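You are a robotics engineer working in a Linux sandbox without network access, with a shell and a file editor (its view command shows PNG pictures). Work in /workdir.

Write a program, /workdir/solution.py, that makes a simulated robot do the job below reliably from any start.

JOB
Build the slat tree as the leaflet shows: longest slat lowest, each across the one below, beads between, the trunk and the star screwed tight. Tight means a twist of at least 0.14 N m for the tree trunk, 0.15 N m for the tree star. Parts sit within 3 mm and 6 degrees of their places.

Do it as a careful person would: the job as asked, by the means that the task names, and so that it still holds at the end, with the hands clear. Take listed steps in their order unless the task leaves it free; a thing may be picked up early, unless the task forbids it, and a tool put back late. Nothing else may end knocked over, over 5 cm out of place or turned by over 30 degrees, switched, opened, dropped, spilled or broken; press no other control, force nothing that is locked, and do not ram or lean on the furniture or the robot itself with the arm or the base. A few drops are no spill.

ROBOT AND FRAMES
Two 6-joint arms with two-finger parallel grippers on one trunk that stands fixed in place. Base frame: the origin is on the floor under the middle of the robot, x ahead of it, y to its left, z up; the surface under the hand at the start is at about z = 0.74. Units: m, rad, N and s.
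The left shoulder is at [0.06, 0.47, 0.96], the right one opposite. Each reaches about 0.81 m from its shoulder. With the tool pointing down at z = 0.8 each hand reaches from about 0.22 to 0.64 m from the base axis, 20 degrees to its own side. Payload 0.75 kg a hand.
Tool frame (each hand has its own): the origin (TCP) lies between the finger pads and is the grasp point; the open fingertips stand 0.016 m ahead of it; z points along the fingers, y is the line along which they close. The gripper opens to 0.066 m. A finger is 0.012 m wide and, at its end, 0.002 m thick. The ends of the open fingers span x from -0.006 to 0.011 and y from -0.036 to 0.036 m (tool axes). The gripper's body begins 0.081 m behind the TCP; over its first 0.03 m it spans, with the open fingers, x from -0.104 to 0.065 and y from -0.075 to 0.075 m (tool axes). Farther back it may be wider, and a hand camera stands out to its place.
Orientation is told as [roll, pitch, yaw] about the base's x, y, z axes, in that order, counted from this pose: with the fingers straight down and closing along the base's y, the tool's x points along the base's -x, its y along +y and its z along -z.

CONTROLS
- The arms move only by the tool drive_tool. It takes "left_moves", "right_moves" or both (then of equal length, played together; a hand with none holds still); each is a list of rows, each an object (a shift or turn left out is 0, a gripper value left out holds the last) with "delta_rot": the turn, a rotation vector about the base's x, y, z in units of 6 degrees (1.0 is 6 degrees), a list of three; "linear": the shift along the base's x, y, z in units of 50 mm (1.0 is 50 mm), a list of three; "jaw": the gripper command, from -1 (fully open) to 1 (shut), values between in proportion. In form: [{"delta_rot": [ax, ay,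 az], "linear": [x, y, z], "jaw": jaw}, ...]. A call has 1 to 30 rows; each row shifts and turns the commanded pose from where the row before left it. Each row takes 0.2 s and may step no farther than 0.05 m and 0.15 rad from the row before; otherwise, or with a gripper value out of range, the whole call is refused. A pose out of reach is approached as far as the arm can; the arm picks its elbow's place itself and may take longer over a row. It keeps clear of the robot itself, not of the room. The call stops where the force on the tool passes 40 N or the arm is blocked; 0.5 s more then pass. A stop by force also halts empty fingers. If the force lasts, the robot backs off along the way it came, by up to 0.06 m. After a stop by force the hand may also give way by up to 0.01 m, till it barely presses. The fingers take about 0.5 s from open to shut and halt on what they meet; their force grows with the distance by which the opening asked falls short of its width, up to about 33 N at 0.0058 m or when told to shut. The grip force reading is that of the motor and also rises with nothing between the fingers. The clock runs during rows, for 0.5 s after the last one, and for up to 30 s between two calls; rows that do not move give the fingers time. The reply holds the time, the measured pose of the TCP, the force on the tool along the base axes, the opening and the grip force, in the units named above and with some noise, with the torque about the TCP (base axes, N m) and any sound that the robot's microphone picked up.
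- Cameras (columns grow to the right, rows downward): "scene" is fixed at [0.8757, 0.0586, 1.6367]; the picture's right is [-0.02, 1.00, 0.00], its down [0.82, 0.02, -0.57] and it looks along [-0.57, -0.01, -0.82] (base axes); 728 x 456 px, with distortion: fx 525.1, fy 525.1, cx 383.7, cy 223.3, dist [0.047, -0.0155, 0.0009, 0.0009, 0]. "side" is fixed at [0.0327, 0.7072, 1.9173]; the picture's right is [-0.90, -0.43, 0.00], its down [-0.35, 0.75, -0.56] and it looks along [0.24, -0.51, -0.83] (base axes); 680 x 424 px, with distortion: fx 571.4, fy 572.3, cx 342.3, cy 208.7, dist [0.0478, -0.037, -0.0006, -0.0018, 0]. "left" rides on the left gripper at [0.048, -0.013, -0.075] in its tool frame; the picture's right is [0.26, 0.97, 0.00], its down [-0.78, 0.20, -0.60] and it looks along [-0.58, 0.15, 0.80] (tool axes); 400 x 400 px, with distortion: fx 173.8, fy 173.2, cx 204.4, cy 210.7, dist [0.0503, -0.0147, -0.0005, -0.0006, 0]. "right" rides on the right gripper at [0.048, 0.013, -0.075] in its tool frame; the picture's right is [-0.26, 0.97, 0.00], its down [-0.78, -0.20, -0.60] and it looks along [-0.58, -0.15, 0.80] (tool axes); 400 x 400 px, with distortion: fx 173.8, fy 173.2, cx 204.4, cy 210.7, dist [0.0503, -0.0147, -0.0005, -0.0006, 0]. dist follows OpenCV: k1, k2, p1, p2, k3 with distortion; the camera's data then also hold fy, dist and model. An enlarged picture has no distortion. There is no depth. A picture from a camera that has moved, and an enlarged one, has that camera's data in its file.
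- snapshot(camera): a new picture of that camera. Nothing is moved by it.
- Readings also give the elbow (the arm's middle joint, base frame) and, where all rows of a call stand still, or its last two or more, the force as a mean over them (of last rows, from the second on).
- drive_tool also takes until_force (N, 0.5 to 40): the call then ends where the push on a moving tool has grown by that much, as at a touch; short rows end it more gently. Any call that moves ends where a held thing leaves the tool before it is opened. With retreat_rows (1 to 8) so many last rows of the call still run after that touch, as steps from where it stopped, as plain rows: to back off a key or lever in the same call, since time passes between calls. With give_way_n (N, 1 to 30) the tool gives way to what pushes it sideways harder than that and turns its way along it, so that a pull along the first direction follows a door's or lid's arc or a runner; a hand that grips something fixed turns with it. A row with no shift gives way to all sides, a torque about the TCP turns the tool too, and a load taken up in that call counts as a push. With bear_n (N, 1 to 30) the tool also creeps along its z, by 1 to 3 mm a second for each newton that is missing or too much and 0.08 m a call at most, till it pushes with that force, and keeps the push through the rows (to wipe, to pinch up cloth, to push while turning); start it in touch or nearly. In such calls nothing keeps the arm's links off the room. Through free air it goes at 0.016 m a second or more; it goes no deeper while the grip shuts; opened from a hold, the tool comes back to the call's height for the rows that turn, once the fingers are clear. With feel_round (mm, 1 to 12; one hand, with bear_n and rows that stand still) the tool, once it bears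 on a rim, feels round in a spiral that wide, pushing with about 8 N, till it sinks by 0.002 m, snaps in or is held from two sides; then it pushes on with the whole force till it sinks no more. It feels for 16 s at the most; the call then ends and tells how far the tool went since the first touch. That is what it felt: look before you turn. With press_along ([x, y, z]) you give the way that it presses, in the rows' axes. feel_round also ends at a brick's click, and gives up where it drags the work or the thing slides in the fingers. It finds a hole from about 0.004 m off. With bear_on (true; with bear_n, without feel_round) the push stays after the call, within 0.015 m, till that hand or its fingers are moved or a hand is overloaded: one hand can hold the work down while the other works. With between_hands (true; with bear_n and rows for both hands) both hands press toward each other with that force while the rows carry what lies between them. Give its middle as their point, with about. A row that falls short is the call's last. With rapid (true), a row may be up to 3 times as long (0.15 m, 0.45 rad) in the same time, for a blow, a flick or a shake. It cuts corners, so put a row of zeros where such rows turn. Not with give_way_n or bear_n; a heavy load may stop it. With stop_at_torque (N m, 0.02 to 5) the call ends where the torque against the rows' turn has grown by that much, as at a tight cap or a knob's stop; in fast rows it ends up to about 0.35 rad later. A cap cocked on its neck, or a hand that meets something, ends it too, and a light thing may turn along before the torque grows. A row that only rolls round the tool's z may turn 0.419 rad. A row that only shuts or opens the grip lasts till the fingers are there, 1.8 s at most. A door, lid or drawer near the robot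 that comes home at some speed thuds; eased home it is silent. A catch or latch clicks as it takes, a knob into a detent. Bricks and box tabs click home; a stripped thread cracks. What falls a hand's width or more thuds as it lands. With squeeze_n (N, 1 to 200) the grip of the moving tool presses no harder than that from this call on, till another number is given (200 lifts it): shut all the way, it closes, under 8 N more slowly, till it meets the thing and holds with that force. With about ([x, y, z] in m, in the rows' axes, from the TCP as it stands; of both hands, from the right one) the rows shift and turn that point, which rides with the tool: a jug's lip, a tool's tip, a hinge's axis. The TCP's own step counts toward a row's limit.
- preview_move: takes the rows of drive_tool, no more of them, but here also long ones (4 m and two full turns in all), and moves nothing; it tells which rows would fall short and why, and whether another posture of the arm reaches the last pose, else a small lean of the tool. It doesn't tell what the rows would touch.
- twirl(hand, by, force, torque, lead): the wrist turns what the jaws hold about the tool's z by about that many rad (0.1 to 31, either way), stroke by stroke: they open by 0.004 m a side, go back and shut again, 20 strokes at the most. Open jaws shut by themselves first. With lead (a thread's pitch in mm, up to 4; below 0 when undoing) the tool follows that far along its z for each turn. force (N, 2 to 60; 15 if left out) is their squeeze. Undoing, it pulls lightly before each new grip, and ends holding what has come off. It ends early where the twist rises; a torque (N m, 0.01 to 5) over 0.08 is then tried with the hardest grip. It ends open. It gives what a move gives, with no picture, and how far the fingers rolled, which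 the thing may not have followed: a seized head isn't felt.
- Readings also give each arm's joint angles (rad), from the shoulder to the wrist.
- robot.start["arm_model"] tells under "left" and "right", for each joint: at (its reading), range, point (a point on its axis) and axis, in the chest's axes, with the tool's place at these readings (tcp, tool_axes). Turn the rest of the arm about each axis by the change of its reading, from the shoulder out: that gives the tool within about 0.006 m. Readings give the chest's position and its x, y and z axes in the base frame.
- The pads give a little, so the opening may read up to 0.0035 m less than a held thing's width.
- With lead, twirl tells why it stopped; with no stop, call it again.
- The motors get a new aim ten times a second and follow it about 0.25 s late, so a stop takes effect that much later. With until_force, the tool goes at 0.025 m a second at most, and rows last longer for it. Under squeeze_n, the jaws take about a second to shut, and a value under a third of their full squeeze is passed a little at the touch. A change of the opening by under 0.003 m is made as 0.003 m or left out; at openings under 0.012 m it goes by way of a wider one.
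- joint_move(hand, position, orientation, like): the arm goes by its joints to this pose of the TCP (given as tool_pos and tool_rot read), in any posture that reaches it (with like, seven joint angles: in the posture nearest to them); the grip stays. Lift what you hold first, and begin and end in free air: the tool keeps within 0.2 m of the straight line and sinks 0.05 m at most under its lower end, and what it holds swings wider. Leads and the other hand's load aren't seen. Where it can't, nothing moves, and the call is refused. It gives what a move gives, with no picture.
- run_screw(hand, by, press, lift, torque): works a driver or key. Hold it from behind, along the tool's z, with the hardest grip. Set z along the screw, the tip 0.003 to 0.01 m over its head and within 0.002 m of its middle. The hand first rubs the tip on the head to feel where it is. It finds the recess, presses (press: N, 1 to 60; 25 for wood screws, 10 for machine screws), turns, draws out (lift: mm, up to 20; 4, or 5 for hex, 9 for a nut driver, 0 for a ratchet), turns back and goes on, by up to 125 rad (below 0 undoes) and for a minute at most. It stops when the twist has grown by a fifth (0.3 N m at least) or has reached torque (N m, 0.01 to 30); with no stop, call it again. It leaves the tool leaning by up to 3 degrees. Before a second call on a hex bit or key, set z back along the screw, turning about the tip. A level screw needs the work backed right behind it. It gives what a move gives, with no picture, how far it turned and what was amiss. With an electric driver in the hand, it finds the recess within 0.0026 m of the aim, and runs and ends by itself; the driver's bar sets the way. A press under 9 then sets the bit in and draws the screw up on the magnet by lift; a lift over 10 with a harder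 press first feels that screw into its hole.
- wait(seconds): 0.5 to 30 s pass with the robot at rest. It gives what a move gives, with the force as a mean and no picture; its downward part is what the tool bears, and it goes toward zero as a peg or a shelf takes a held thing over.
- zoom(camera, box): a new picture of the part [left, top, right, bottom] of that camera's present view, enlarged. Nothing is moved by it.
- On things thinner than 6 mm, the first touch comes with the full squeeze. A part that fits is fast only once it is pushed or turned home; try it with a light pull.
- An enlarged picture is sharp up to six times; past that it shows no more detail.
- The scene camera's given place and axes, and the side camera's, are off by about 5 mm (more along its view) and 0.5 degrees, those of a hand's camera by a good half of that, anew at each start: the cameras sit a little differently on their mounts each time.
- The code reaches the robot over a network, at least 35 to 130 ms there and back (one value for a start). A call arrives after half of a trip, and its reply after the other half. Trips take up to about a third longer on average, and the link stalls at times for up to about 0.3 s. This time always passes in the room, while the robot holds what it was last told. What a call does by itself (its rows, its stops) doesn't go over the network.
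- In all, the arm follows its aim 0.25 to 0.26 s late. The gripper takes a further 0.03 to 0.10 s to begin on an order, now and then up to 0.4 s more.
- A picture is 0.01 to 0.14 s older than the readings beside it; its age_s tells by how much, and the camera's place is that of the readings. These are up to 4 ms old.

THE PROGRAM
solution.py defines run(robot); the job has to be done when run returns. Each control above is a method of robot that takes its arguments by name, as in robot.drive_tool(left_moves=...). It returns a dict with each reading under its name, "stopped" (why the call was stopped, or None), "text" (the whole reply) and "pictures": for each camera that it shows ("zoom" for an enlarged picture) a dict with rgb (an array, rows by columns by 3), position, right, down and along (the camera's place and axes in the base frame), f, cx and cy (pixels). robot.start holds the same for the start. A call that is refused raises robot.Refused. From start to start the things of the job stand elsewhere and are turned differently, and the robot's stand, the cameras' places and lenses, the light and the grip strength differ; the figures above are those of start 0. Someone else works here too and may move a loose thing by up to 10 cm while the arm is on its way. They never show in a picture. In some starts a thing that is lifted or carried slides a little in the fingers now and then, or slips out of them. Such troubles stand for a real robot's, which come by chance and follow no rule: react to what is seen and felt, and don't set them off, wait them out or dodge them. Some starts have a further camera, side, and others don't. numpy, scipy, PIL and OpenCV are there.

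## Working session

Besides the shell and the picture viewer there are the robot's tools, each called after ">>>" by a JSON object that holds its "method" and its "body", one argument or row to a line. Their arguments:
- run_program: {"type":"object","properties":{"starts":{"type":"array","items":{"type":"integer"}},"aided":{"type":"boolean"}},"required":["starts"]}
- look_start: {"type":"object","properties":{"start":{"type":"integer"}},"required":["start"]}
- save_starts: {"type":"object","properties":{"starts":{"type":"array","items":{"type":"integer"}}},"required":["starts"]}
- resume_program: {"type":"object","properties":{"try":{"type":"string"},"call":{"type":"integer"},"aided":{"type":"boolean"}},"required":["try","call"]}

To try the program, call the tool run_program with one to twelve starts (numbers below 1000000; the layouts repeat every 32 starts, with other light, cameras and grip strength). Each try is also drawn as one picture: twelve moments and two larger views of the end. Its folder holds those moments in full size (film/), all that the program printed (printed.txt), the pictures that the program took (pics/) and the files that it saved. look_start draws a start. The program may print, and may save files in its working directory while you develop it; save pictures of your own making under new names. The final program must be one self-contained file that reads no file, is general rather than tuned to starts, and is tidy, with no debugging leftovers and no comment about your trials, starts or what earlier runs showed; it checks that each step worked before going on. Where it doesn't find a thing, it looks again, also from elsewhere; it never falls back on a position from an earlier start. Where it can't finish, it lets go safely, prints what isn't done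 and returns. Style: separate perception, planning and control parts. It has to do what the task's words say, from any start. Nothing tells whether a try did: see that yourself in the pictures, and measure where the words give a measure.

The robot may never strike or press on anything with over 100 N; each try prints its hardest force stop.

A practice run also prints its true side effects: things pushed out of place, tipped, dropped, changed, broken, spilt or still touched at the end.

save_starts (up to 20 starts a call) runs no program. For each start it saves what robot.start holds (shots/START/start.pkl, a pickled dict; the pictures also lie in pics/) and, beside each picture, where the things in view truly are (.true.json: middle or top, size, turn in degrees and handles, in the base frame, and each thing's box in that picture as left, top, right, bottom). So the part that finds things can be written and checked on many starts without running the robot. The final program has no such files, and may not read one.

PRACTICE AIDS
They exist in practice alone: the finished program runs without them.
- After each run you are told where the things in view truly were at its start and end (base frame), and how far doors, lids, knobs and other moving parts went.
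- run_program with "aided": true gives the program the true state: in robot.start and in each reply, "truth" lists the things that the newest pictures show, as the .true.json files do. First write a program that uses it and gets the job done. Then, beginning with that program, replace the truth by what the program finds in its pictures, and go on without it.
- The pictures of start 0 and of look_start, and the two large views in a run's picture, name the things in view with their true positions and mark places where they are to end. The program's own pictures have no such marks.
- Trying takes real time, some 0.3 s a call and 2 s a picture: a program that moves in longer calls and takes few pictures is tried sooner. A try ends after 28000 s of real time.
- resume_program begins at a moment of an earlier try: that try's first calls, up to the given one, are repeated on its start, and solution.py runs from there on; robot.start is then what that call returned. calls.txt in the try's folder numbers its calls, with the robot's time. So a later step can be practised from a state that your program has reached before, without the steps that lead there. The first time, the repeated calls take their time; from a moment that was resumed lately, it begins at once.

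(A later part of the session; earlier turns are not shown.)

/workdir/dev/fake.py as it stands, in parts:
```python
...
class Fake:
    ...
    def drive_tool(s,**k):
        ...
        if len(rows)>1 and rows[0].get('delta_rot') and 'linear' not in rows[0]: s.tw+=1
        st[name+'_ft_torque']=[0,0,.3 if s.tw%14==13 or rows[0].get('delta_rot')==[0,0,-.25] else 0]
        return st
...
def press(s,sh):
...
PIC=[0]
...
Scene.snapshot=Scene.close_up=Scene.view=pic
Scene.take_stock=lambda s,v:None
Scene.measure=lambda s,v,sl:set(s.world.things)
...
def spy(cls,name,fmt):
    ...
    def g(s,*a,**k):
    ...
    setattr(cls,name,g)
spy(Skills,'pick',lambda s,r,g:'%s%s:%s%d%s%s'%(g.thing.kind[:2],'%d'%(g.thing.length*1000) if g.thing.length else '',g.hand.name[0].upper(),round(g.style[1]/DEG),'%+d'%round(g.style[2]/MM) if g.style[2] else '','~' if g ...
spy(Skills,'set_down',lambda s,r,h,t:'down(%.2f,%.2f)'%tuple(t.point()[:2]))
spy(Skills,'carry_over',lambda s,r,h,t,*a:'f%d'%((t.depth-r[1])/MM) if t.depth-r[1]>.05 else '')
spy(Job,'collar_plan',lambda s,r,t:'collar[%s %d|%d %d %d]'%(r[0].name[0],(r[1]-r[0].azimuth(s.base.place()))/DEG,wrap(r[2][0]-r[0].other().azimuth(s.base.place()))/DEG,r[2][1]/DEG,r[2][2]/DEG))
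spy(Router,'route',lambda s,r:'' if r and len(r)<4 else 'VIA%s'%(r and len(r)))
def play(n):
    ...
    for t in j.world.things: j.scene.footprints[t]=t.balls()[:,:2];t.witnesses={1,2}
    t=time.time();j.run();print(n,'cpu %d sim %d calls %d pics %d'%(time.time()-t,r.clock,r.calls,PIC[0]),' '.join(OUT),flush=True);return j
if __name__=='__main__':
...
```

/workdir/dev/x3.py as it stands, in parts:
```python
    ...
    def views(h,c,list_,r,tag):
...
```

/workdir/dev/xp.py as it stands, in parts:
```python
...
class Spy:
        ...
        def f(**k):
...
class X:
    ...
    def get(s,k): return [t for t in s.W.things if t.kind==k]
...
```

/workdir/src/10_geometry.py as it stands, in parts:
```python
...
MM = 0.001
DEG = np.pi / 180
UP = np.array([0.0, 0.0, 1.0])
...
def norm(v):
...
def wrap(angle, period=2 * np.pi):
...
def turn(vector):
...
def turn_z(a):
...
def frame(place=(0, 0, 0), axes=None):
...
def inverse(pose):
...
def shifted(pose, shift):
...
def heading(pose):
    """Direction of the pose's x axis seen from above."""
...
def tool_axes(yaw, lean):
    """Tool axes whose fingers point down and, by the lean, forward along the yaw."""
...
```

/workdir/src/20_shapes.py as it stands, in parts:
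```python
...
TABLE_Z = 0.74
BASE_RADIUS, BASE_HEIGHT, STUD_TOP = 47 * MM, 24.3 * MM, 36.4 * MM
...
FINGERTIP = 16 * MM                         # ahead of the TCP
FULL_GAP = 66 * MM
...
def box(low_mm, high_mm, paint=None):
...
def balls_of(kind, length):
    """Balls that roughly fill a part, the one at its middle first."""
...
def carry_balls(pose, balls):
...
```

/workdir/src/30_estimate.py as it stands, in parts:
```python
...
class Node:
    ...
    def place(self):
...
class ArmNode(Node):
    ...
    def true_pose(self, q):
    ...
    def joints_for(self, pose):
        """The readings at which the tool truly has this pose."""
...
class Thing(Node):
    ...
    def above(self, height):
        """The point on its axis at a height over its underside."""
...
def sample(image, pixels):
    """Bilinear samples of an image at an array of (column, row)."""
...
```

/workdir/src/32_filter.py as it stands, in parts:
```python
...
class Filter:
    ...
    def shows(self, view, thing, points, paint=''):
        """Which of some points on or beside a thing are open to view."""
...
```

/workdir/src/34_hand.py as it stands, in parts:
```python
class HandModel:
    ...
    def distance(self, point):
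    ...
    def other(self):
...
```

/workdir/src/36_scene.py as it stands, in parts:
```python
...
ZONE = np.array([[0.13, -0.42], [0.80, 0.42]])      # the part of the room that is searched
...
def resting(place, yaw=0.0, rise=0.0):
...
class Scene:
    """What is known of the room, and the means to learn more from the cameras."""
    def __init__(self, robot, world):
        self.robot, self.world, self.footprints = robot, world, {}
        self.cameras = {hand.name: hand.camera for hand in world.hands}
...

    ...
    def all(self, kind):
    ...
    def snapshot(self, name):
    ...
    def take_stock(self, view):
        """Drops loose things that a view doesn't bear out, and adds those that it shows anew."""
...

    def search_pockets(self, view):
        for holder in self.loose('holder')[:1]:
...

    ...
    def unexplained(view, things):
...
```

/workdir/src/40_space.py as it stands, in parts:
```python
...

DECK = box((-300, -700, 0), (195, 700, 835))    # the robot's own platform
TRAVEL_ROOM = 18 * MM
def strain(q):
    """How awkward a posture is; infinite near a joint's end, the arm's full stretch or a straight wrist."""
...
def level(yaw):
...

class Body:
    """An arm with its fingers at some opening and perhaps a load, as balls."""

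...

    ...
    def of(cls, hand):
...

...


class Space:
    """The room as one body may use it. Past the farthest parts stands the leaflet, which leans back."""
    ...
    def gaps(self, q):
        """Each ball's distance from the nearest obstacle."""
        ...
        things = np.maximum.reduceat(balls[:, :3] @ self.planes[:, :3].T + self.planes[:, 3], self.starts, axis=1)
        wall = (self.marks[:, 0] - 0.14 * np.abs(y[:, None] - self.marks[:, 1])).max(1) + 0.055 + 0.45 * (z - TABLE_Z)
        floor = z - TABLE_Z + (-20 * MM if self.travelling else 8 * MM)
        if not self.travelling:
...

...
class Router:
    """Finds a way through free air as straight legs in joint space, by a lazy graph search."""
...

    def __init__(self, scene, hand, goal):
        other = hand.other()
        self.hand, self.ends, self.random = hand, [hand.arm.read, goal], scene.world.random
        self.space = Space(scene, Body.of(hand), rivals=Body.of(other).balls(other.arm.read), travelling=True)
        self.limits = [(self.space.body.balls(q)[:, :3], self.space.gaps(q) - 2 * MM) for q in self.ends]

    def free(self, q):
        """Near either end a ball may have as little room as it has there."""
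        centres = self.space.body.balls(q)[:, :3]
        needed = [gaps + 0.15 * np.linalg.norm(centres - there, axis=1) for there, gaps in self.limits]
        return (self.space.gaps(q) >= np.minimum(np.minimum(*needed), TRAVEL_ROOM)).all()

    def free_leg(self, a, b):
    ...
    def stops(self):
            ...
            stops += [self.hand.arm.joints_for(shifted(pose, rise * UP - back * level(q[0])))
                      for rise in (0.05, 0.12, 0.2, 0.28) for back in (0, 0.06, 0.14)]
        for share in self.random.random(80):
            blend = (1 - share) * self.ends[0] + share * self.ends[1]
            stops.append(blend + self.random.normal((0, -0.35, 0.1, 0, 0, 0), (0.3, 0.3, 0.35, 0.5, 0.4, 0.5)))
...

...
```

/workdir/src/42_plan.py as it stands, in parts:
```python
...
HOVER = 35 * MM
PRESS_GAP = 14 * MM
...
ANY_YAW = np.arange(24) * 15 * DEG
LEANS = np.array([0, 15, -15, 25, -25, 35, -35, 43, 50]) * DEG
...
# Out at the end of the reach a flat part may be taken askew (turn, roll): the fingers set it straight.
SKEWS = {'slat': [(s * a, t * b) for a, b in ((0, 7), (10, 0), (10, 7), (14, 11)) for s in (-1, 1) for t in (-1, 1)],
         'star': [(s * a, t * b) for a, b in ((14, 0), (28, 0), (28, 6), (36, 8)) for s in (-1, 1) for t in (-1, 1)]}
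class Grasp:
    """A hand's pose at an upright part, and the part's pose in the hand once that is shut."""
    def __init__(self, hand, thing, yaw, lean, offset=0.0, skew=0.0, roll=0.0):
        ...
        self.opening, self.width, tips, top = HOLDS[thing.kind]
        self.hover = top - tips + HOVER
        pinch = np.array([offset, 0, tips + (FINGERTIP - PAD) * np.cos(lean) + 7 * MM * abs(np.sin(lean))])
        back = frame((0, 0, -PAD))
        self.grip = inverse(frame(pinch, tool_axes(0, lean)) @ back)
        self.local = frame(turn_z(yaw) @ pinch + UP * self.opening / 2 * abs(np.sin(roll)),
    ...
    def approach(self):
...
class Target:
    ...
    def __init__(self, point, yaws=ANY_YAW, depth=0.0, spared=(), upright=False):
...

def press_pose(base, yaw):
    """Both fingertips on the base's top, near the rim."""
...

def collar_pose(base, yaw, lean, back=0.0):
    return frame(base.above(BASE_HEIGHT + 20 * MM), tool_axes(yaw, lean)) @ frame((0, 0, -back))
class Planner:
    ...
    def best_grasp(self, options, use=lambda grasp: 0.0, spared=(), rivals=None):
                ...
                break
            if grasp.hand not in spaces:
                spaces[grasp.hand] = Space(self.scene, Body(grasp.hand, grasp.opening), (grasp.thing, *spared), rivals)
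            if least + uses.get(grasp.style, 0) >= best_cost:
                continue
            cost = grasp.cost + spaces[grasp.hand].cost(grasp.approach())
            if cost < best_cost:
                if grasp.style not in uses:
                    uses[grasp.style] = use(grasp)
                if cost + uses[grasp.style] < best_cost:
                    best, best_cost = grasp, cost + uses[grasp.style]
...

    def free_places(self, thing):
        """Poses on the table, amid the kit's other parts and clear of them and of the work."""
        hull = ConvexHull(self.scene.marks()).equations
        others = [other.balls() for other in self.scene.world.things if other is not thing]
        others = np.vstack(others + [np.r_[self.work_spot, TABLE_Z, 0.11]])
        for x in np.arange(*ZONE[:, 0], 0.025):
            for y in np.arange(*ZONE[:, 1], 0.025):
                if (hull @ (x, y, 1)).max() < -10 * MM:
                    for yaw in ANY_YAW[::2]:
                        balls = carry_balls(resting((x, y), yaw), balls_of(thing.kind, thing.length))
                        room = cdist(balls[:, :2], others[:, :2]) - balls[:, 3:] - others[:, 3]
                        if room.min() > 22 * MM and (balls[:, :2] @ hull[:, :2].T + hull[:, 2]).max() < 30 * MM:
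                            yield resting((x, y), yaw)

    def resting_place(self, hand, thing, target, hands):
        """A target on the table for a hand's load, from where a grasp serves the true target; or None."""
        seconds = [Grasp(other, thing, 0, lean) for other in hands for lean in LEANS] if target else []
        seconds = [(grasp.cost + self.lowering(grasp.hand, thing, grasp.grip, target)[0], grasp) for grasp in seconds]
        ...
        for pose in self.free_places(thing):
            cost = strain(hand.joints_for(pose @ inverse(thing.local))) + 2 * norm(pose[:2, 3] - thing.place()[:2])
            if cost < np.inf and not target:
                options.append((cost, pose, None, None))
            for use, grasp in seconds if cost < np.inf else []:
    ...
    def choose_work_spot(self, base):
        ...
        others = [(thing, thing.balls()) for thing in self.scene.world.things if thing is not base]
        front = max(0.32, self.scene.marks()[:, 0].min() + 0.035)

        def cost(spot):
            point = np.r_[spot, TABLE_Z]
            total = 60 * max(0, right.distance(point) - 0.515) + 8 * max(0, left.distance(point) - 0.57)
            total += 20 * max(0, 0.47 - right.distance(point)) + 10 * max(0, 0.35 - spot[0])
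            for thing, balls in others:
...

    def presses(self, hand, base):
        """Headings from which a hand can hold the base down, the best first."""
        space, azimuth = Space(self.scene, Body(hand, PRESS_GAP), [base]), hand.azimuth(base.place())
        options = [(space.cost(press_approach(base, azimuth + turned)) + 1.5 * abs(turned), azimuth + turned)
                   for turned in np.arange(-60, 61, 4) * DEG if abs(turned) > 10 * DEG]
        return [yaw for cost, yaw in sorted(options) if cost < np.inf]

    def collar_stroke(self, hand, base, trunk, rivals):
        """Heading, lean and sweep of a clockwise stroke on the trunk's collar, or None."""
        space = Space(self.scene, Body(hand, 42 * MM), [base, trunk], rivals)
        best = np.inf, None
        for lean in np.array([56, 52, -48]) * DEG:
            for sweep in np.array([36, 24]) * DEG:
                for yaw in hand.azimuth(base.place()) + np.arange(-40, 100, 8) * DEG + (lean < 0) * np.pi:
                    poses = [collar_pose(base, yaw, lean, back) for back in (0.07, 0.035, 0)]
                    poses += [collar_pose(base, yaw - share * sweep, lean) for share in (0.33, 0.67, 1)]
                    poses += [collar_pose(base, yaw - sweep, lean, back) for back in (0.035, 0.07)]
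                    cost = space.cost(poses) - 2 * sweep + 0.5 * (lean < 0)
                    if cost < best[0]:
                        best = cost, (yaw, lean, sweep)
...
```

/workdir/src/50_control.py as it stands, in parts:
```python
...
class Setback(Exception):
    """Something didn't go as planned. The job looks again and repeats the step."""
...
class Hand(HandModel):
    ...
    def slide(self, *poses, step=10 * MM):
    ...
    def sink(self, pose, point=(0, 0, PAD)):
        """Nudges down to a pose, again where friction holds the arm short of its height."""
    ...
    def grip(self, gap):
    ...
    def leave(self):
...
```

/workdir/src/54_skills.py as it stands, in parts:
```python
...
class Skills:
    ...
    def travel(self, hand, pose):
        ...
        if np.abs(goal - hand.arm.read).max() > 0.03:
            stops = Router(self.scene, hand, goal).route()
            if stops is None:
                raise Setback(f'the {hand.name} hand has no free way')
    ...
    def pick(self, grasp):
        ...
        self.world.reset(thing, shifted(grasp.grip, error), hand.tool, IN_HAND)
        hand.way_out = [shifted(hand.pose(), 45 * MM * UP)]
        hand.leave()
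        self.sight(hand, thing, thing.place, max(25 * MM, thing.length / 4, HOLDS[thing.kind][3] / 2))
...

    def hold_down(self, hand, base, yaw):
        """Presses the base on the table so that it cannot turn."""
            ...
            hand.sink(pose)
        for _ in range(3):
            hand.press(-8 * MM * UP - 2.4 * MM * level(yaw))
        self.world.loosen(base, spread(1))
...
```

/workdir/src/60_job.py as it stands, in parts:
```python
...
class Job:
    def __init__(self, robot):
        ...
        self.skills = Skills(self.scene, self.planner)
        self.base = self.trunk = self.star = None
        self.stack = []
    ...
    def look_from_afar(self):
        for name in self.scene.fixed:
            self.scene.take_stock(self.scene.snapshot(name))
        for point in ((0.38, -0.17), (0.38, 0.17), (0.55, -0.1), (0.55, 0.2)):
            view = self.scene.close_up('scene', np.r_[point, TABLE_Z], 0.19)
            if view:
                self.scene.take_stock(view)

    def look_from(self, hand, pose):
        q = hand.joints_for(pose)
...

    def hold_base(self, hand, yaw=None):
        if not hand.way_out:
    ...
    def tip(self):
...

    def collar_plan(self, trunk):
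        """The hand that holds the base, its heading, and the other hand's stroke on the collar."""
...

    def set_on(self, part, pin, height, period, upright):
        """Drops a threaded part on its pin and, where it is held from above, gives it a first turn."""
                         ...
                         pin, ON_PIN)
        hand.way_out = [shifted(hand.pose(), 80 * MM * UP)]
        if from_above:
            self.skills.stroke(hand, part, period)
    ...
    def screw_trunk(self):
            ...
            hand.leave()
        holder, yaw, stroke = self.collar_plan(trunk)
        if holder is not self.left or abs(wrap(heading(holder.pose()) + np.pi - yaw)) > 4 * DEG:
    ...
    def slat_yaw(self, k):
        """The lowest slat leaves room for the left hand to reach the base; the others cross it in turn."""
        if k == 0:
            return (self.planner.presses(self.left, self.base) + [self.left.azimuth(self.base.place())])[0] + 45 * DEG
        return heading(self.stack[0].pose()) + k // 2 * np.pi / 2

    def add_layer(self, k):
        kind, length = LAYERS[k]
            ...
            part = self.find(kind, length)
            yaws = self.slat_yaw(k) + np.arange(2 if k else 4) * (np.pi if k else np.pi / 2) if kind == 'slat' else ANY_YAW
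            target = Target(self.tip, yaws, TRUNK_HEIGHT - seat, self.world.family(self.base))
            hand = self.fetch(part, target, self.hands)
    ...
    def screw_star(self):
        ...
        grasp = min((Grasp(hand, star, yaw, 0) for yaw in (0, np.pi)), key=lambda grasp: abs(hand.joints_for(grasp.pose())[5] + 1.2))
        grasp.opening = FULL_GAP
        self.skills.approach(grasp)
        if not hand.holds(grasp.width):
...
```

View /workdir/dev/a.png

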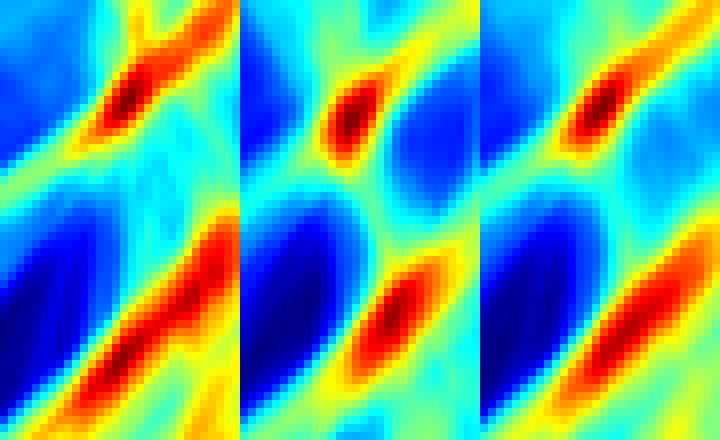

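```bash
cd /workdir; python - <<'E'
def sub(p,*pairs):
    s=open(p).read()
    for a,b in pairs:
        assert a in s,(p,a)
        s=s.replace(a,b)
    open(p,'w').write(s)
open('dev/ed.py','w').write('''def sub(p,*pairs):
    p='/workdir/'+p;s=open(p).read()
    for a,b in pairs:
        assert a in s,(p,a)
        s=s.replace(a,b)
    open(p,'w').write(s)
def between(p,a,b,new):
    p='/workdir/'+p;s=open(p).read();i=s.index(a);j=s.index(b,i) if b else len(s);open(p,'w').write(s[:i]+new+s[j:])
''')
import sys;sys.path.insert(0,'dev')
from ed import *
sub('src/40_space.py',("box((-300, -700, 0), (195, 700, 835))","box((-300, -700, 778), (181, 700, 841))"),
("        wall = (self.marks[:, 0] - 0.14 * np.abs(y[:, None] - self.marks[:, 1])).max(1) + 0.055 + 0.45 * (z - TABLE_Z)","        wall = far_side(self.marks, y) + 0.055 + 0.45 * (z - TABLE_Z)"),
("class Body:",'''def far_side(marks, y):
    """How far out the table is known to be free; the leaflet may stand a little askew."""
    return (marks[:, 0] - 0.14 * np.abs(y[:, None] - marks[:, 1])).max(1)


class Body:'''))
sub('src/42_plan.py',("((0, 7), (10, 0), (10, 7), (14, 11))","((0, 7), (0, 11), (0, 15), (10, 0), (10, 7), (14, 11))"),
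("        self.hover = top - tips + HOVER\n","""        self.hover = top - tips + HOVER
        if roll and thing.kind == 'slat':       # the upper fingertip must still reach down the slat's side
            self.opening, tips = self.width + 10 * MM + 40 * MM * abs(skew), 0.7 * MM
"""),
("""            if grasp.hand not in spaces:
                spaces[grasp.hand] = Space(self.scene, Body(grasp.hand, grasp.opening), (grasp.thing, *spared), rivals)
            if least + uses.get(grasp.style, 0) >= best_cost:
                continue
            cost = grasp.cost + spaces[grasp.hand].cost(grasp.approach())
""","""            if least + uses.get(grasp.style, 0) >= best_cost:
                continue
            key = grasp.hand, grasp.opening
            if key not in spaces:
                spaces[key] = Space(self.scene, Body(*key), (grasp.thing, *spared), rivals)
            cost = grasp.cost + spaces[key].cost(grasp.approach())
"""))
between('src/42_plan.py','def press_pose','def collar_pose','''def press_pose(base, yaw, lean):
    """Both fingertips on the base's top, near the rim."""
    axes = tool_axes(yaw, lean)
    return frame(base.above(BASE_HEIGHT) - 38 * MM * level(yaw) - axes @ (8 * MM, 0, FINGERTIP), axes)


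def press_approach(base, yaw, lean):
    pose = press_pose(base, yaw, lean)
    return [shifted(pose, MM * (up * UP - back * level(yaw))) for up, back in ((35, 55), (14, 10), (7, 2), (2, 0))]


''')
between('src/42_plan.py','    def free_places','    def resting_place','''    def free_places(self, thing):
        """Poses on the table, amid the kit's other parts and clear of them, of the work and of strange things."""
        marks, own = self.scene.marks(), balls_of(thing.kind, thing.length)
        low, high = np.maximum(marks.min(0), (0.27, -1)), marks.max(0)
        others = np.vstack([other.balls() for other in self.scene.world.things if other is not thing]
                           + [np.r_[self.work_spot, TABLE_Z, 0.085], self.scene.clutter])
        for x in np.arange(low[0], high[0], 0.02):
            for y in np.arange(low[1], high[1], 0.02):
                for yaw in ANY_YAW[::2]:
                    balls = carry_balls(resting((x, y), yaw), own)
                    places = balls[:, :2]
                    if (cdist(places, others[:, :2]) - balls[:, 3:] - others[:, 3]).min() < 18 * MM:
                        continue
                    if (places >= low).all() and (places <= high).all() and (places[:, 0] < far_side(marks, places[:, 1])).all():
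                        yield resting((x, y), yaw)

''')
sub('src/42_plan.py',("+ 2 * norm(pose[:2, 3] - thing.place()[:2])\n","+ 2 * norm(pose[:2, 3] - thing.place()[:2])\n            cost += 10 * max(0.0, 0.16 - norm(pose[:2, 3] - self.work_spot))\n"),
("self.scene.marks()[:, 0].min() + 0.035","self.scene.marks()[:, 0].min() + 0.018"),("right.distance(point) - 0.515","right.distance(point) - 0.52"),("+ 10 * max(0, 0.35 - spot[0])","+ 6 * max(0, 0.34 - spot[0])"))
between('src/42_plan.py','    def presses','    def collar_stroke','''    def presses(self, hand, base):
        """Costs, headings and leans with which a hand can hold the base down, the best first."""
        space, azimuth = Space(self.scene, Body(hand, PRESS_GAP), [base]), hand.azimuth(base.place())
        options = [(space.cost(press_approach(base, azimuth + turned, lean)) + 4 * lean, azimuth + turned, lean)
                   for turned in np.arange(-48, 49, 4) * DEG for lean in (56 * DEG, 61 * DEG)]
        return sorted(option for option in options if option[0] < np.inf)

    def first_heading(self, hand, base, slat, tip):
        """A heading of the lowest slat that lets a hand thread both ways and later reach the base between them."""
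        grips = [inverse(Grasp(hand, slat, yaw, lean).local) for lean in LEANS for yaw in (0, np.pi)]

        def threading(yaw):
            return min([4] + [strain(hand.joints_for(frame(tip + HOVER * UP, turn_z(yaw)) @ inverse(grip))) for grip in grips])

        options = [(cost + 8 * abs(off) + threading(yaw + off + 45 * DEG) + threading(yaw + off - 45 * DEG), yaw + off)
                   for cost, yaw, _ in self.presses(hand, base) for off in (-3 * DEG, 0, 3 * DEG)]
        return min(options, default=(0, hand.azimuth(tip)))[1] + 45 * DEG

''')
between('src/54_skills.py','    def hold_down','        for _ in range(3):\n            hand.press(-8','''    def hold_down(self, hand, base, yaw, lean):
        """Presses the base on the table so that it cannot turn."""
        self.make_way(Body(hand, PRESS_GAP), press_approach(base, yaw, lean), base.place())
        hand.leave()
        hand.grip(PRESS_GAP)
        self.travel(hand, press_approach(base, yaw, lean)[0])
        self.sight(hand, base, lambda: base.above(STUD_TOP))
        poses = press_approach(base, yaw, lean)
        hand.way_out, hand.opening = poses[1::-1], 0
        hand.slide(poses[1])
        for pose in poses[2:]:
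            hand.sink(pose)
''')
between('src/60_job.py','    def hold_base','    def tip','''    def hold_base(self, hand, stance=None):
        """Has a hand press on the base, in a given stance or in the best one."""
        if hand.way_out and stance in (None, self.stance):
            return
        hand.leave()
        stances = [stance] if stance else [(hand, *option[1:]) for option in self.planner.presses(hand, self.base)]
        if not stances:
            raise Setback('there is no room to hold the base')
        self.stance = stances[0]
        self.skills.hold_down(hand, self.base, *self.stance[1:])

''')
between('src/60_job.py','    def collar_plan','    def set_on','''    def collar_plan(self):
        """A stance in which one hand holds the base, and the other hand's stroke on the collar."""
        stances = [(hand, *option[1:]) for hand in self.hands for option in self.planner.presses(hand, self.base)[:16:2]]
        for hand, yaw, lean in [self.stance] + stances:
            rivals = Body(hand, PRESS_GAP).balls(hand.joints_for(press_pose(self.base, yaw, lean)))
            stroke = self.planner.collar_stroke(hand.other(), self.base, self.trunk, rivals)
            if stroke:
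                return (hand, yaw, lean), stroke
        raise Setback("there is no room to reach the trunk's collar")

''')
between('src/60_job.py','        holder, yaw, stroke = self.collar_plan','    def add_layer','''        stance, stroke = self.collar_plan()
        holder = stance[0]
        holder.other().leave()
        self.hold_base(holder, stance)
        if not any(self.skills.wrench(holder.other(), self.base, *stroke) > 0.18 for _ in range(4)):
            raise Setback('the trunk is not tight yet')
        holder.leave()

    def slat_yaw(self, k):
        return heading(self.stack[0].pose()) + k // 2 * np.pi / 2

''')
sub('src/60_job.py',("self.base = self.trunk = self.star = None","self.base = self.trunk = self.star = self.stance = None"),
("            yaws = self.slat_yaw(k) + np.arange(2 if k else 4) * (np.pi if k else np.pi / 2) if kind == 'slat' else ANY_YAW\n","""            if k == 0:
                yaws = self.planner.first_heading(self.left, self.base, part, self.tip()) + ANY_YAW[::6]
            else:
                yaws = self.slat_yaw(k) + ANY_YAW[::12] if kind == 'slat' else ANY_YAW
"""))
sub('src/36_scene.py',("self.robot, self.world, self.footprints = robot, world, {}","self.robot, self.world, self.footprints, self.clutter = robot, world, {}, np.zeros((0, 4))"),
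("    def search_pockets(self, view):",'''    def note_clutter(self, view):
        """Keeps, as balls on the table, whatever has a colour and is no part of the kit."""
        grid = np.stack(np.meshgrid(*[np.arange(*ends, 8 * MM) for ends in ZONE.T], [TABLE_Z + 8 * MM]), -1).reshape(-1, 3)
        pixels = view.pixels(grid)
        colours = sample(view.smooth, pixels)
        strange = sample(self.unexplained(view, self.world.things).astype(np.float32), pixels) > 0.9
        strange &= view.lens.shows(pixels) & (np.ptp(colours, axis=1) > 0.3 * colours.max(1) + 8)
        self.clutter = np.c_[grid[strange], np.full(strange.sum(), 8 * MM)]

    def search_pockets(self, view):'''))
sub('src/60_job.py',("""        for name in self.scene.fixed:
            self.scene.take_stock(self.scene.snapshot(name))
        for point""","""        views = {name: self.scene.snapshot(name) for name in self.scene.fixed}
        for view in views.values():
            self.scene.take_stock(view)
        for point"""),("""            if view:
                self.scene.take_stock(view)
""","""            if view:
                self.scene.take_stock(view)
        self.scene.note_clutter(views['scene'])
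"""))
sub('dev/fake.py',("Scene.take_stock=lambda s,v:None","Scene.take_stock=Scene.note_clutter=lambda s,v:None"),("s.tw%14==13","s.tw%14 in(12,13)"),
("lambda s,r,t:'collar[%s %d|%d %d %d]'%(r[0].name[0],(r[1]-r[0].azimuth(s.base.place()))/DEG,wrap(r[2][0]-r[0].other().azimuth(s.base.place()))/DEG,r[2][1]/DEG,r[2][2]/DEG))","lambda s,r:'col[%d %d %d]'%(wrap(r[1][0]-r[0][0].other().azimuth(s.base.place()))/DEG,r[1][1]/DEG,r[1][2]/DEG))\nspy(Skills,'hold_down',lambda s,r,h,b,y,l:'hold[%s %d %d]'%(h.name[0],(y-h.azimuth(b.place()))/DEG,l/DEG))"),
("'down(%.2f,%.2f)'%tuple(t.point()[:2])","'(%.2f,%.2f)'%tuple(t.point()[:2])"),("print(n,'cpu %d sim %d calls %d pics %d'%(time.time()-t,r.clock,r.calls,PIC[0]),","print(n,'%ds'%(time.time()-t),"),("'%s%s:%s%d%s%s'%(g.thing.kind[:2],","'%s%s%s%d%s%s'%(g.thing.kind[:2]*(not g.thing.length),"))
E
cd dev; cat > fall.sh <<'E'
export OMP_NUM_THREADS=1; (python fake.py $(seq -s, 0 15) > f1.txt 2>&1 &  python fake.py $(seq -s, 16 31) > f2.txt 2>&1; wait); cat f1.txt f2.txt | grep -v "^The tree\|^Not done" | uniq > f.txt
E
bash fall.sh; cut -c1-230 f.txt
```

```text
0 7s beR0 (0.35,-0.17) baL0 (0.32,-0.01) trR25 hold[l -48 56] col[72 52 36] 190L25 beL15 165L-35 beR15 140L15 beR-15 115L15 beR15 90L15 beR-15 65L-35 stR0 hold[l -32 56]
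1 8s beR0 (0.27,-0.18) beR0 (0.43,-0.14) baR15 (0.32,-0.02) trR15 hold[l -48 56] col[96 56 36] 190L25 beR0 165L-25 beR0 140L15~ beR0 115L-35 beR0 90L-15 beR0 65L-35 stR0 hold[l -32 56]
To thread part 5 of the stack: the slat is out of reach
2 11s beR-25 (0.27,-0.18) baR0 (0.33,-0.03) trR0 hold[l -48 56] col[48 56 36] 190L25 beR0 165L-35 beR15
3 9s beR0 (0.27,0.05) beR0 (0.31,0.03) beR0 (0.49,-0.17) baL25 (0.35,-0.10) trR25 hold[l -48 56] col[80 52 36] 190L43 beR15 165L50~ beR0 140L43 beR0 115L50 beR0 90L43 beR0 65L50 stR0 hold[l -12 56]
4 7s beR0 (0.46,-0.14) trR25 hold[l -48 56] col[96 52 36] 190L25 beR0 165L-35 beR0 140L15 beR0 115L-25 beR0 90L15 beR0 65L-35 stR0 hold[l -32 56]
5 12s beR0 (0.29,0.05) beR0 (0.33,0.05) beR0 (0.37,0.03) beR-15 (0.27,0.09) baL15 (0.33,-0.08) trR25 hold[l -48 56] col[87 52 36] 190L35 beR0 VIA4 165L-35 beL25 140L-35~ beR15 115L50 beR0 90L-35 beR15 65L50 stR0 hold[l -15 56]
6 9s beL0 (0.35,0.13) beR-15 (0.33,-0.19) baL0 (0.33,-0.03) trR0 hold[l -48 56] col[48 56 36] 190L25 beR0 165L-35 beR0 140L25-20~ beL15 115L-35 beR0 90L15 beR0 65L-35 stR0 hold[l -28 56]
7 7s baL15 (0.35,-0.04) trR35 hold[l -48 56] col[48 56 36] 190L25 beR0 165L43~ beR0 140L-25 beR0 115L35~ beR0 90L25 beR43 65L50 stR0 hold[l -23 56]
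8 8s beR0 (0.29,-0.20) baL15 (0.37,-0.06) trR25 hold[l -48 56] col[48 56 36] 190L35 beR0 165L43 beR0 140R15~ beR15 115L50 beR0 90L-35 beR0 65L50 stR0 hold[l -15 56]
To put the trunk on the base: the right hand has no free way
9 12s beR0 (0.29,0.04) beR0 (0.49,-0.18) beR0 (0.29,-0.18) beR0 (0.49,-0.14) baL25 (0.37,-0.09) trR35 hold[l -48 56] VIANone hold[l -48 56] VIANone hold[l -48 56] VIANone hold[l -48 56] VIANone hold[l -48 56] col[48 56 36] 190L-35
10 8s beL0 (0.35,0.12) beR15 (0.49,-0.16) beR0 (0.41,-0.20) baL25 (0.37,-0.05) trR35 hold[l -48 56] col[48 56 36] 190L35 beR15 165L35-20 beR0 140L-35 beR25 115L43 beR0 90L-35 beR0 65L43 stR0~ hold[l -15 56]
To thread part 5 of the stack: the right hand has no free way
11 7s baR0 (0.34,-0.04) trR15 hold[l -48 56] col[48 56 36] 190L25 beR0 165L35 beR0 140R-15 VIANone VIANone VIANone beR0 115L43 beR0 90L15 beR0 65L50 stR0 hold[l -24 56]
12 6s baL15 (0.33,-0.03) trR25 hold[l -48 56] col[48 56 36] 190L25 beR0 165L35 beR0 140L15 beR0 115L43 beR15 90L15 beR0 65L-35 stR0~ hold[l -28 56]
13 9s beL0 (0.35,0.11) beR0 (0.47,-0.17) beR0 (0.43,-0.19) baL15 (0.36,-0.05) trR35 hold[l -48 56] col[48 56 36] 190L25 beR0 165L35 beR0 140L25 beR25 115L50 beR0 90L-35 beR0 65L50 stR0 hold[l -20 56]
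14 8s baR15 (0.34,-0.04) trR0 hold[l -48 56] col[48 56 36] 190L25 beR0 165L-35 beR0 140L25~ beR0 115L43 beR0 90L25 beR0 65L43 stR0 hold[l -24 56]
15 8s beR0 (0.37,-0.20) beR0 (0.47,-0.14) baL25 (0.35,-0.04) trR25 hold[l -48 56] col[47 56 36] 190L25 beR0 165L-35~ beR15 140L25 beR0 115L50 beR0 90L25 beL43 65L-35 stR0 hold[l -23 56]
16 8s beR0 (0.42,-0.14) beR0 (0.38,-0.18) baL15 (0.32,-0.02) trR25 hold[l -48 56] col[72 56 36] 190L25 beR0 165L-35 beR0 140L15 beR15 115L-35 beR0 90L15 beR0 65L-15 stR0 hold[l -32 56]
17 9s beR-15 (0.27,-0.21) baR15 (0.35,-0.04) trR0 hold[l -48 56] col[48 56 36] 190L25 beR15 165L35 beR0 140L-35~ beR0 115L43 beR0 90L-25 beR0 65L-35 stR0 hold[l -23 56]
18 9s beL-15 (0.27,0.12) beR0 (0.39,-0.18) beR-25 (0.27,-0.18) baL0 (0.33,-0.03) trR25 hold[l -48 56] col[48 56 36] 190L25 beR0 165L-35 beR0 140L15~ beL15 115L-35 beR15 90L15 beR0 65L-35 stR0~ hold[l -28 56]
19 8s beR-25 (0.27,-0.19) baR0 (0.33,-0.03) trR15 hold[l -48 56] col[48 56 36] 190L25 beR0 165L35 beR0 140L-35~ beR0 115L-35 beR0 90L15 beR0 65L-35 stR0 hold[l -28 56]
20 8s beR0 (0.27,-0.19) beR0 (0.39,-0.19) baR15 (0.33,-0.03) trR15 hold[l -48 56] col[48 56 36] 190L25 beR0 165L35 beR0 140L15 beR0 115L-25 beR0 90L15 beR-15 65L-35 stR0 hold[l -28 56]
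21 9s beR0 (0.37,-0.20) beR0 (0.47,-0.14) baR0 (0.34,-0.04) trR0 hold[l -48 56] col[48 56 36] 190L25 beR0 165L35 beR0 140L-35~ beR0 115L-35 beR0 90L25 beR0 65L43 stR0 hold[l -23 56]
22 9s beR-25 (0.27,-0.18) beR0 (0.35,-0.20) beR0 (0.39,-0.20) baL15 (0.33,-0.03) trR15 hold[l -48 56] col[48 56 36] 190L25 beR0 165L-35 beR0 140L15~ beR0 115L-25 beR0 90L15 beR0 65L-35 stR0 hold[l -28 56]
23 9s beR0 (0.29,-0.20) baL25 (0.36,-0.05) trR25 hold[l -48 56] col[48 56 36] 190L25 beR0 165L43 beR0 140L25~ beR15 115L43 beL35 90L-35 beR0 65L50 stR0 hold[l -20 56]
To put the trunk on the base: the right hand has no free way
To put the star on: there is no place to lay the star down
24 11s beR0 (0.46,-0.13) baL15 (0.34,-0.02) trR43 hold[l -48 56] VIANone hold[l -48 56] col[48 56 36] 190L25 beR15 165L35 beR15 140L15 beR15 115L-35 beR-15 90L15 beR15 65L-35 stR35 (0.54,0.01)
25 8s beR0 (0.48,-0.12) baR15 (0.34,-0.04) trR43 hold[l -48 56] col[48 56 36] 190L25 beR0 165L43-20~ beR0 140L25 beR0 115L43 beR0 90L25 beR0 65L43 stR50 (0.50,-0.14) stR0 hold[l -23 56]
26 7s baL15 (0.36,-0.05) trR43 hold[l -48 56] col[48 56 36] 190L25 beR15 165L50~ beR0 140L-25 beR0 115L50 beR0 90L25 beR0 65L50~ stR50~ (0.50,-0.13) stR0 hold[l -20 56]
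27 8s beR0 (0.46,-0.15) beR0 (0.36,-0.19) baR15 (0.34,-0.03) trR43 hold[l -48 56] col[48 56 36] 190L25 beR0 165L43~ beL25 140L25 beR0 115L43 beR0 90L15 beR0 65L-35 stR25 (0.48,-0.13) stR0 hold[l -28 56]
To thread part 5 of the stack: the right hand has no free way
To clear the hands: the right hand has no free way
28 7s baR0 (0.35,-0.04) trR0 hold[l -48 56] col[47 56 36] 190L25 beR0 165L43~ beR0 140R0 VIANone VIANone VIANone VIANone VIANone VIANone VIANone VIANone VIANone VIANone VIANone VIANone
29 7s beR0 (0.32,-0.18) baL0 (0.32,-0.02) trR25 hold[l -48 56] col[96 56 36] 190L25 beR0 165L-35 beR0 140L15 beR0 115L35 beR0 90L15 beR0 65L-35 stR0~ hold[l -31 56]
30 8s baR0 (0.33,-0.03) trR0 hold[l -48 56] col[48 56 36] 190L25 beR0 165L35 beR35 140L25~ beR0 115L-35 beR0 90L15 beR-15 65L-35 stR0 hold[l -28 56]
31 8s beR15 (0.56,-0.18) baL35 (0.40,-0.08) trR43 hold[l -48 56] col[56 56 36] 190L43 beL35 165L50-38~ beR15 140L43 beR0 115L50-20 beR15 90L43 beR0 65L50 stR43~ (0.56,-0.22) stR0 hold[l 12 56]
```

```bash
cd /workdir/dev; python - <<'E'
from ed import *
sub('src/42_plan.py',("+ 4 * lean, azimuth + turned, lean)","+ 4 * lean + abs(turned), azimuth + turned, lean)"))
E
cat > t4.py <<'E'
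from fake import *
f=Router.route
def route(s):
    r=f(s)
    if r is None:
        print('NO ROUTE',s.hand.name,s.ends,len(s.stops()))
        for q in s.ends:
            g=s.space.gaps(q);k=g.argmin();print('  end',s.hand.arm.true_pose(q)[:3,3],'gap %.0f ball %d/%d'%(g[k]/MM,k,len(g)),s.space.body.balls(q)[k])
        print('  other',s.hand.other().pose()[:3,3]);raise SystemExit
    return r
Router.route=route
for n in map(int,sys.argv[1].split(',')):
    try: play(n)
    except SystemExit: pass
E
OMP_NUM_THREADS=1 python t4.py 9,24,11,28 | cut -c1-250
```

```text
NO ROUTE right [array([ 0.66, -0.76,  0.95,  0.13,  0.77, -0.22]), array([ 0.79, -1.2 ,  1.58,  0.26,  0.61, -0.43])] 63
  end [ 0.55 -0.07  0.95] gap 10 ball 65/73 [ 0.55 -0.06  0.81  0.01]
  end [ 0.39 -0.1   0.97] gap 32 ball 64/73 [ 0.4  -0.09  0.82  0.01]
  other [ 0.37 -0.04  0.78]
To put the star on: there is no place to lay the star down
To put the star on: there is no place to lay the star down
To put the star on: there is no place to lay the star down
To put the star on: there is no place to lay the star down
To put the star on: there is no place to lay the star down
To put the star on: there is no place to lay the star down
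Not done: put the star on; screw the star tight; check the tree
24 10s beR0 (0.46,-0.13) baL15 (0.34,-0.02) trR43 hold[l -20 56] col[63 56 36] 190L25 beR15 165L35 beR15 140L15 beR15 115L-35 beR-15 90L15 beR15 65L-35 stR35 (0.54,0.01)
NO ROUTE right [array([ 1.18, -0.48,  0.83,  0.12,  0.98,  2.68]), array([ 0.86, -0.89,  0.89,  0.26,  1.59,  1.49])] 35
  end [0.27 0.09 0.8 ] gap 8 ball 71/72 [0.27 0.04 0.79 0.01]
  end [ 0.34 -0.07  1.  ] gap 30 ball 67/72 [ 0.33 -0.06  0.99  0.01]
  other [0.32 0.2  0.96]
NO ROUTE right [array([ 1.16, -0.45,  0.75,  0.  ,  1.27, -0.32]), array([ 1.01, -0.63,  0.42,  0.  ,  1.78, -1.59])] 32
  end [0.28 0.05 0.8 ] gap -4 ball 65/72 [0.28 0.   0.79 0.01]
  end [ 0.35 -0.01  1.  ] gap 30 ball 67/72 [ 0.36 -0.02  0.99  0.01]
  other [0.33 0.2  0.96]
```

```bash
cd /workdir/dev; python - <<'E'
from ed import *
sub('src/40_space.py',("gaps + 0.15 * np","gaps + 0.1 * np"),("(-20 * MM if self.travelling","(-12 * MM if self.travelling"),
("""                      for rise in (0.05, 0.12, 0.2, 0.28) for back in (0, 0.06, 0.14)]
""","""                      for rise in (0.05, 0.12, 0.2, 0.28) for back in (0, 0.06, 0.14)]
            stops += [self.hand.arm.joints_for(shifted(pose, 0.012 * UP + 0.08 * level(k * np.pi / 4))) for k in range(8)]
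"""))
sub('src/54_skills.py',("""        hand.way_out = [shifted(hand.pose(), 45 * MM * UP)]
""","""        lifts = [shifted(hand.pose(), rise * MM * UP) for rise in (45, 30, 18)]
        space = Space(self.scene, Body.of(hand))
        hand.way_out = [next((pose for pose in lifts if space.gaps(hand.joints_for(pose)).min() > 12 * MM),
                             lifts[-1 if thing.kind == 'slat' else 0])]
"""))
sub('dev/t4.py',("        print('  other'","""        st=s.stops()
        for e in s.ends:
            print('  legs',sum(s.free_leg(e,q) for q in st),s.free(e))
        print('  other'"""))
E
OMP_NUM_THREADS=1 python t4.py 9,11,28 | cut -c1-250
```

```text
The tree is built.
9 10s beR0 (0.29,0.04) beR0 (0.49,-0.18) beR0 (0.29,-0.18) beR0 (0.33,0.02) baL25 (0.37,-0.09) trR35 hold[l -32 56] col[63 56 36] 190L-35+38 beR0 165L43-20 beR0 140L43 beR0 115L50 beR0 90L43 beR0 65L50 stR0~ hold[l -12 56]
NO ROUTE right [array([ 1.18, -0.46,  0.84,  0.13,  0.95,  2.68]), array([ 0.86, -0.89,  0.89,  0.26,  1.59,  1.49])] 36
  end [0.27 0.09 0.79] gap 11 ball 63/72 [0.27 0.1  0.77 0.01]
  end [ 0.34 -0.07  1.  ] gap 30 ball 67/72 [ 0.33 -0.06  0.99  0.01]
  legs 0 True
  legs 34 True
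  other [0.32 0.2  0.96]
NO ROUTE right [array([ 1.16, -0.41,  0.76,  0.  ,  1.21, -0.32]), array([ 1.01, -0.63,  0.42,  0.  ,  1.78, -1.59])] 27
  end [0.28 0.05 0.78] gap -1 ball 63/72 [0.28 0.05 0.76 0.01]
  end [ 0.35 -0.01  1.  ] gap 30 ball 67/72 [ 0.36 -0.02  0.99  0.01]
  legs 0 True
  legs 22 True
  other [0.33 0.2  0.96]
```

```bash
cd /workdir/dev; python - <<'E'
from ed import *
sub('src/40_space.py',("def __init__(self, scene, hand, goal):","def __init__(self, scene, hand, goal, room):"),
("        self.hand, self.ends, self.random = hand, [hand.arm.read, goal], scene.world.random\n","        self.hand, self.ends, self.room, self.random = hand, [hand.arm.read, goal], room, scene.world.random\n"),
("gaps + 0.1 * np","gaps + 0.1 * (self.room >= TRAVEL_ROOM) * np"),("np.minimum(np.minimum(*needed), TRAVEL_ROOM)","np.minimum(np.minimum(*needed), self.room)"))
sub('src/54_skills.py',("            stops = Router(self.scene, hand, goal).route()\n","            stops = Router(self.scene, hand, goal, TRAVEL_ROOM).route() or Router(self.scene, hand, goal, 7 * MM).route()\n"))
sub('src/42_plan.py',("60 * max(0, right.distance(point) - 0.52)","200 * max(0, right.distance(point) - 0.515)"))
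sub('src/60_job.py',("        hand.way_out = [shifted(hand.pose(), 80 * MM * UP)]\n","        hand.way_out = [shifted(hand.pose(), 55 * MM * UP)]\n"),("        grasp.opening = FULL_GAP\n","        grasp.opening, grasp.hover = FULL_GAP, 52 * MM\n"))
sub('dev/fake.py',("spy(Router,'route',lambda s,r:'' if r and len(r)<4 else 'VIA%s'%(r and len(r)))","spy(Router,'route',lambda s,r:('' if r and len(r)<4 else 'VIA%s'%(r and len(r)))+('STRAIN' if strain(s.ends[1])==np.inf else ''))"))
E
bash fall.sh; grep -A1 "^To" f.txt | cut -c1-230;  grep "VIA\|STRAIN" f.txt | cut -c1-230; grep -o "hold\[[^]]*\] col\[[^]]*\]" f.txt | sort | uniq -c | sort -rn | head -30 | tr '\n' ' '
```

```text
To thread part 5 of the stack: the slat is out of reach
2 10s beR-25 (0.27,-0.18) baR0 (0.34,-0.04) trR0 hold[l -24 56] col[63 56 36] 190L25 beR0 165L-35 beR15
11 7s baR0 (0.34,-0.04) trR15 hold[l -24 56] col[63 56 36] 190L25 beR0 165L35 beR0 140R-15 VIANone beR0 115L43 beR0 90L15 beR0 65L50 stR0 hold[l -24 56]
13 10s beL0 (0.35,0.11) beR0 (0.47,-0.17) beR0 (0.43,-0.21) baL15 (0.36,-0.06) trR35 hold[l -28 56] col[63 56 36] 190L35 beR0 165L35-20 beR0 140L35 beR0 115L50 beR25 VIANone 90L-35 beR0 65L50 stR0 hold[l -15 56]
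28 7s baR0 (0.35,-0.05) trR0 hold[l -28 56] col[63 56 36] 190L25 beR0 165L43~ beR0 140R0 VIANone beR0 115L50 beR0 90L25 beR-15 65L50 stR0 hold[l -20 56]
      9 hold[l -28 56] col[63 56 36]       6 hold[l -24 56] col[63 56 36]       6 hold[l -23 56] col[63 56 36]       6 hold[l -20 56] col[63 56 36]       2 hold[l -32 56] col[63 56 36]       1 hold[l -31 56] col[63 56 36]       1 hold[l -23 56] col[72 52 36]       1 hold[l -15 56] col[63 56 36] 
```

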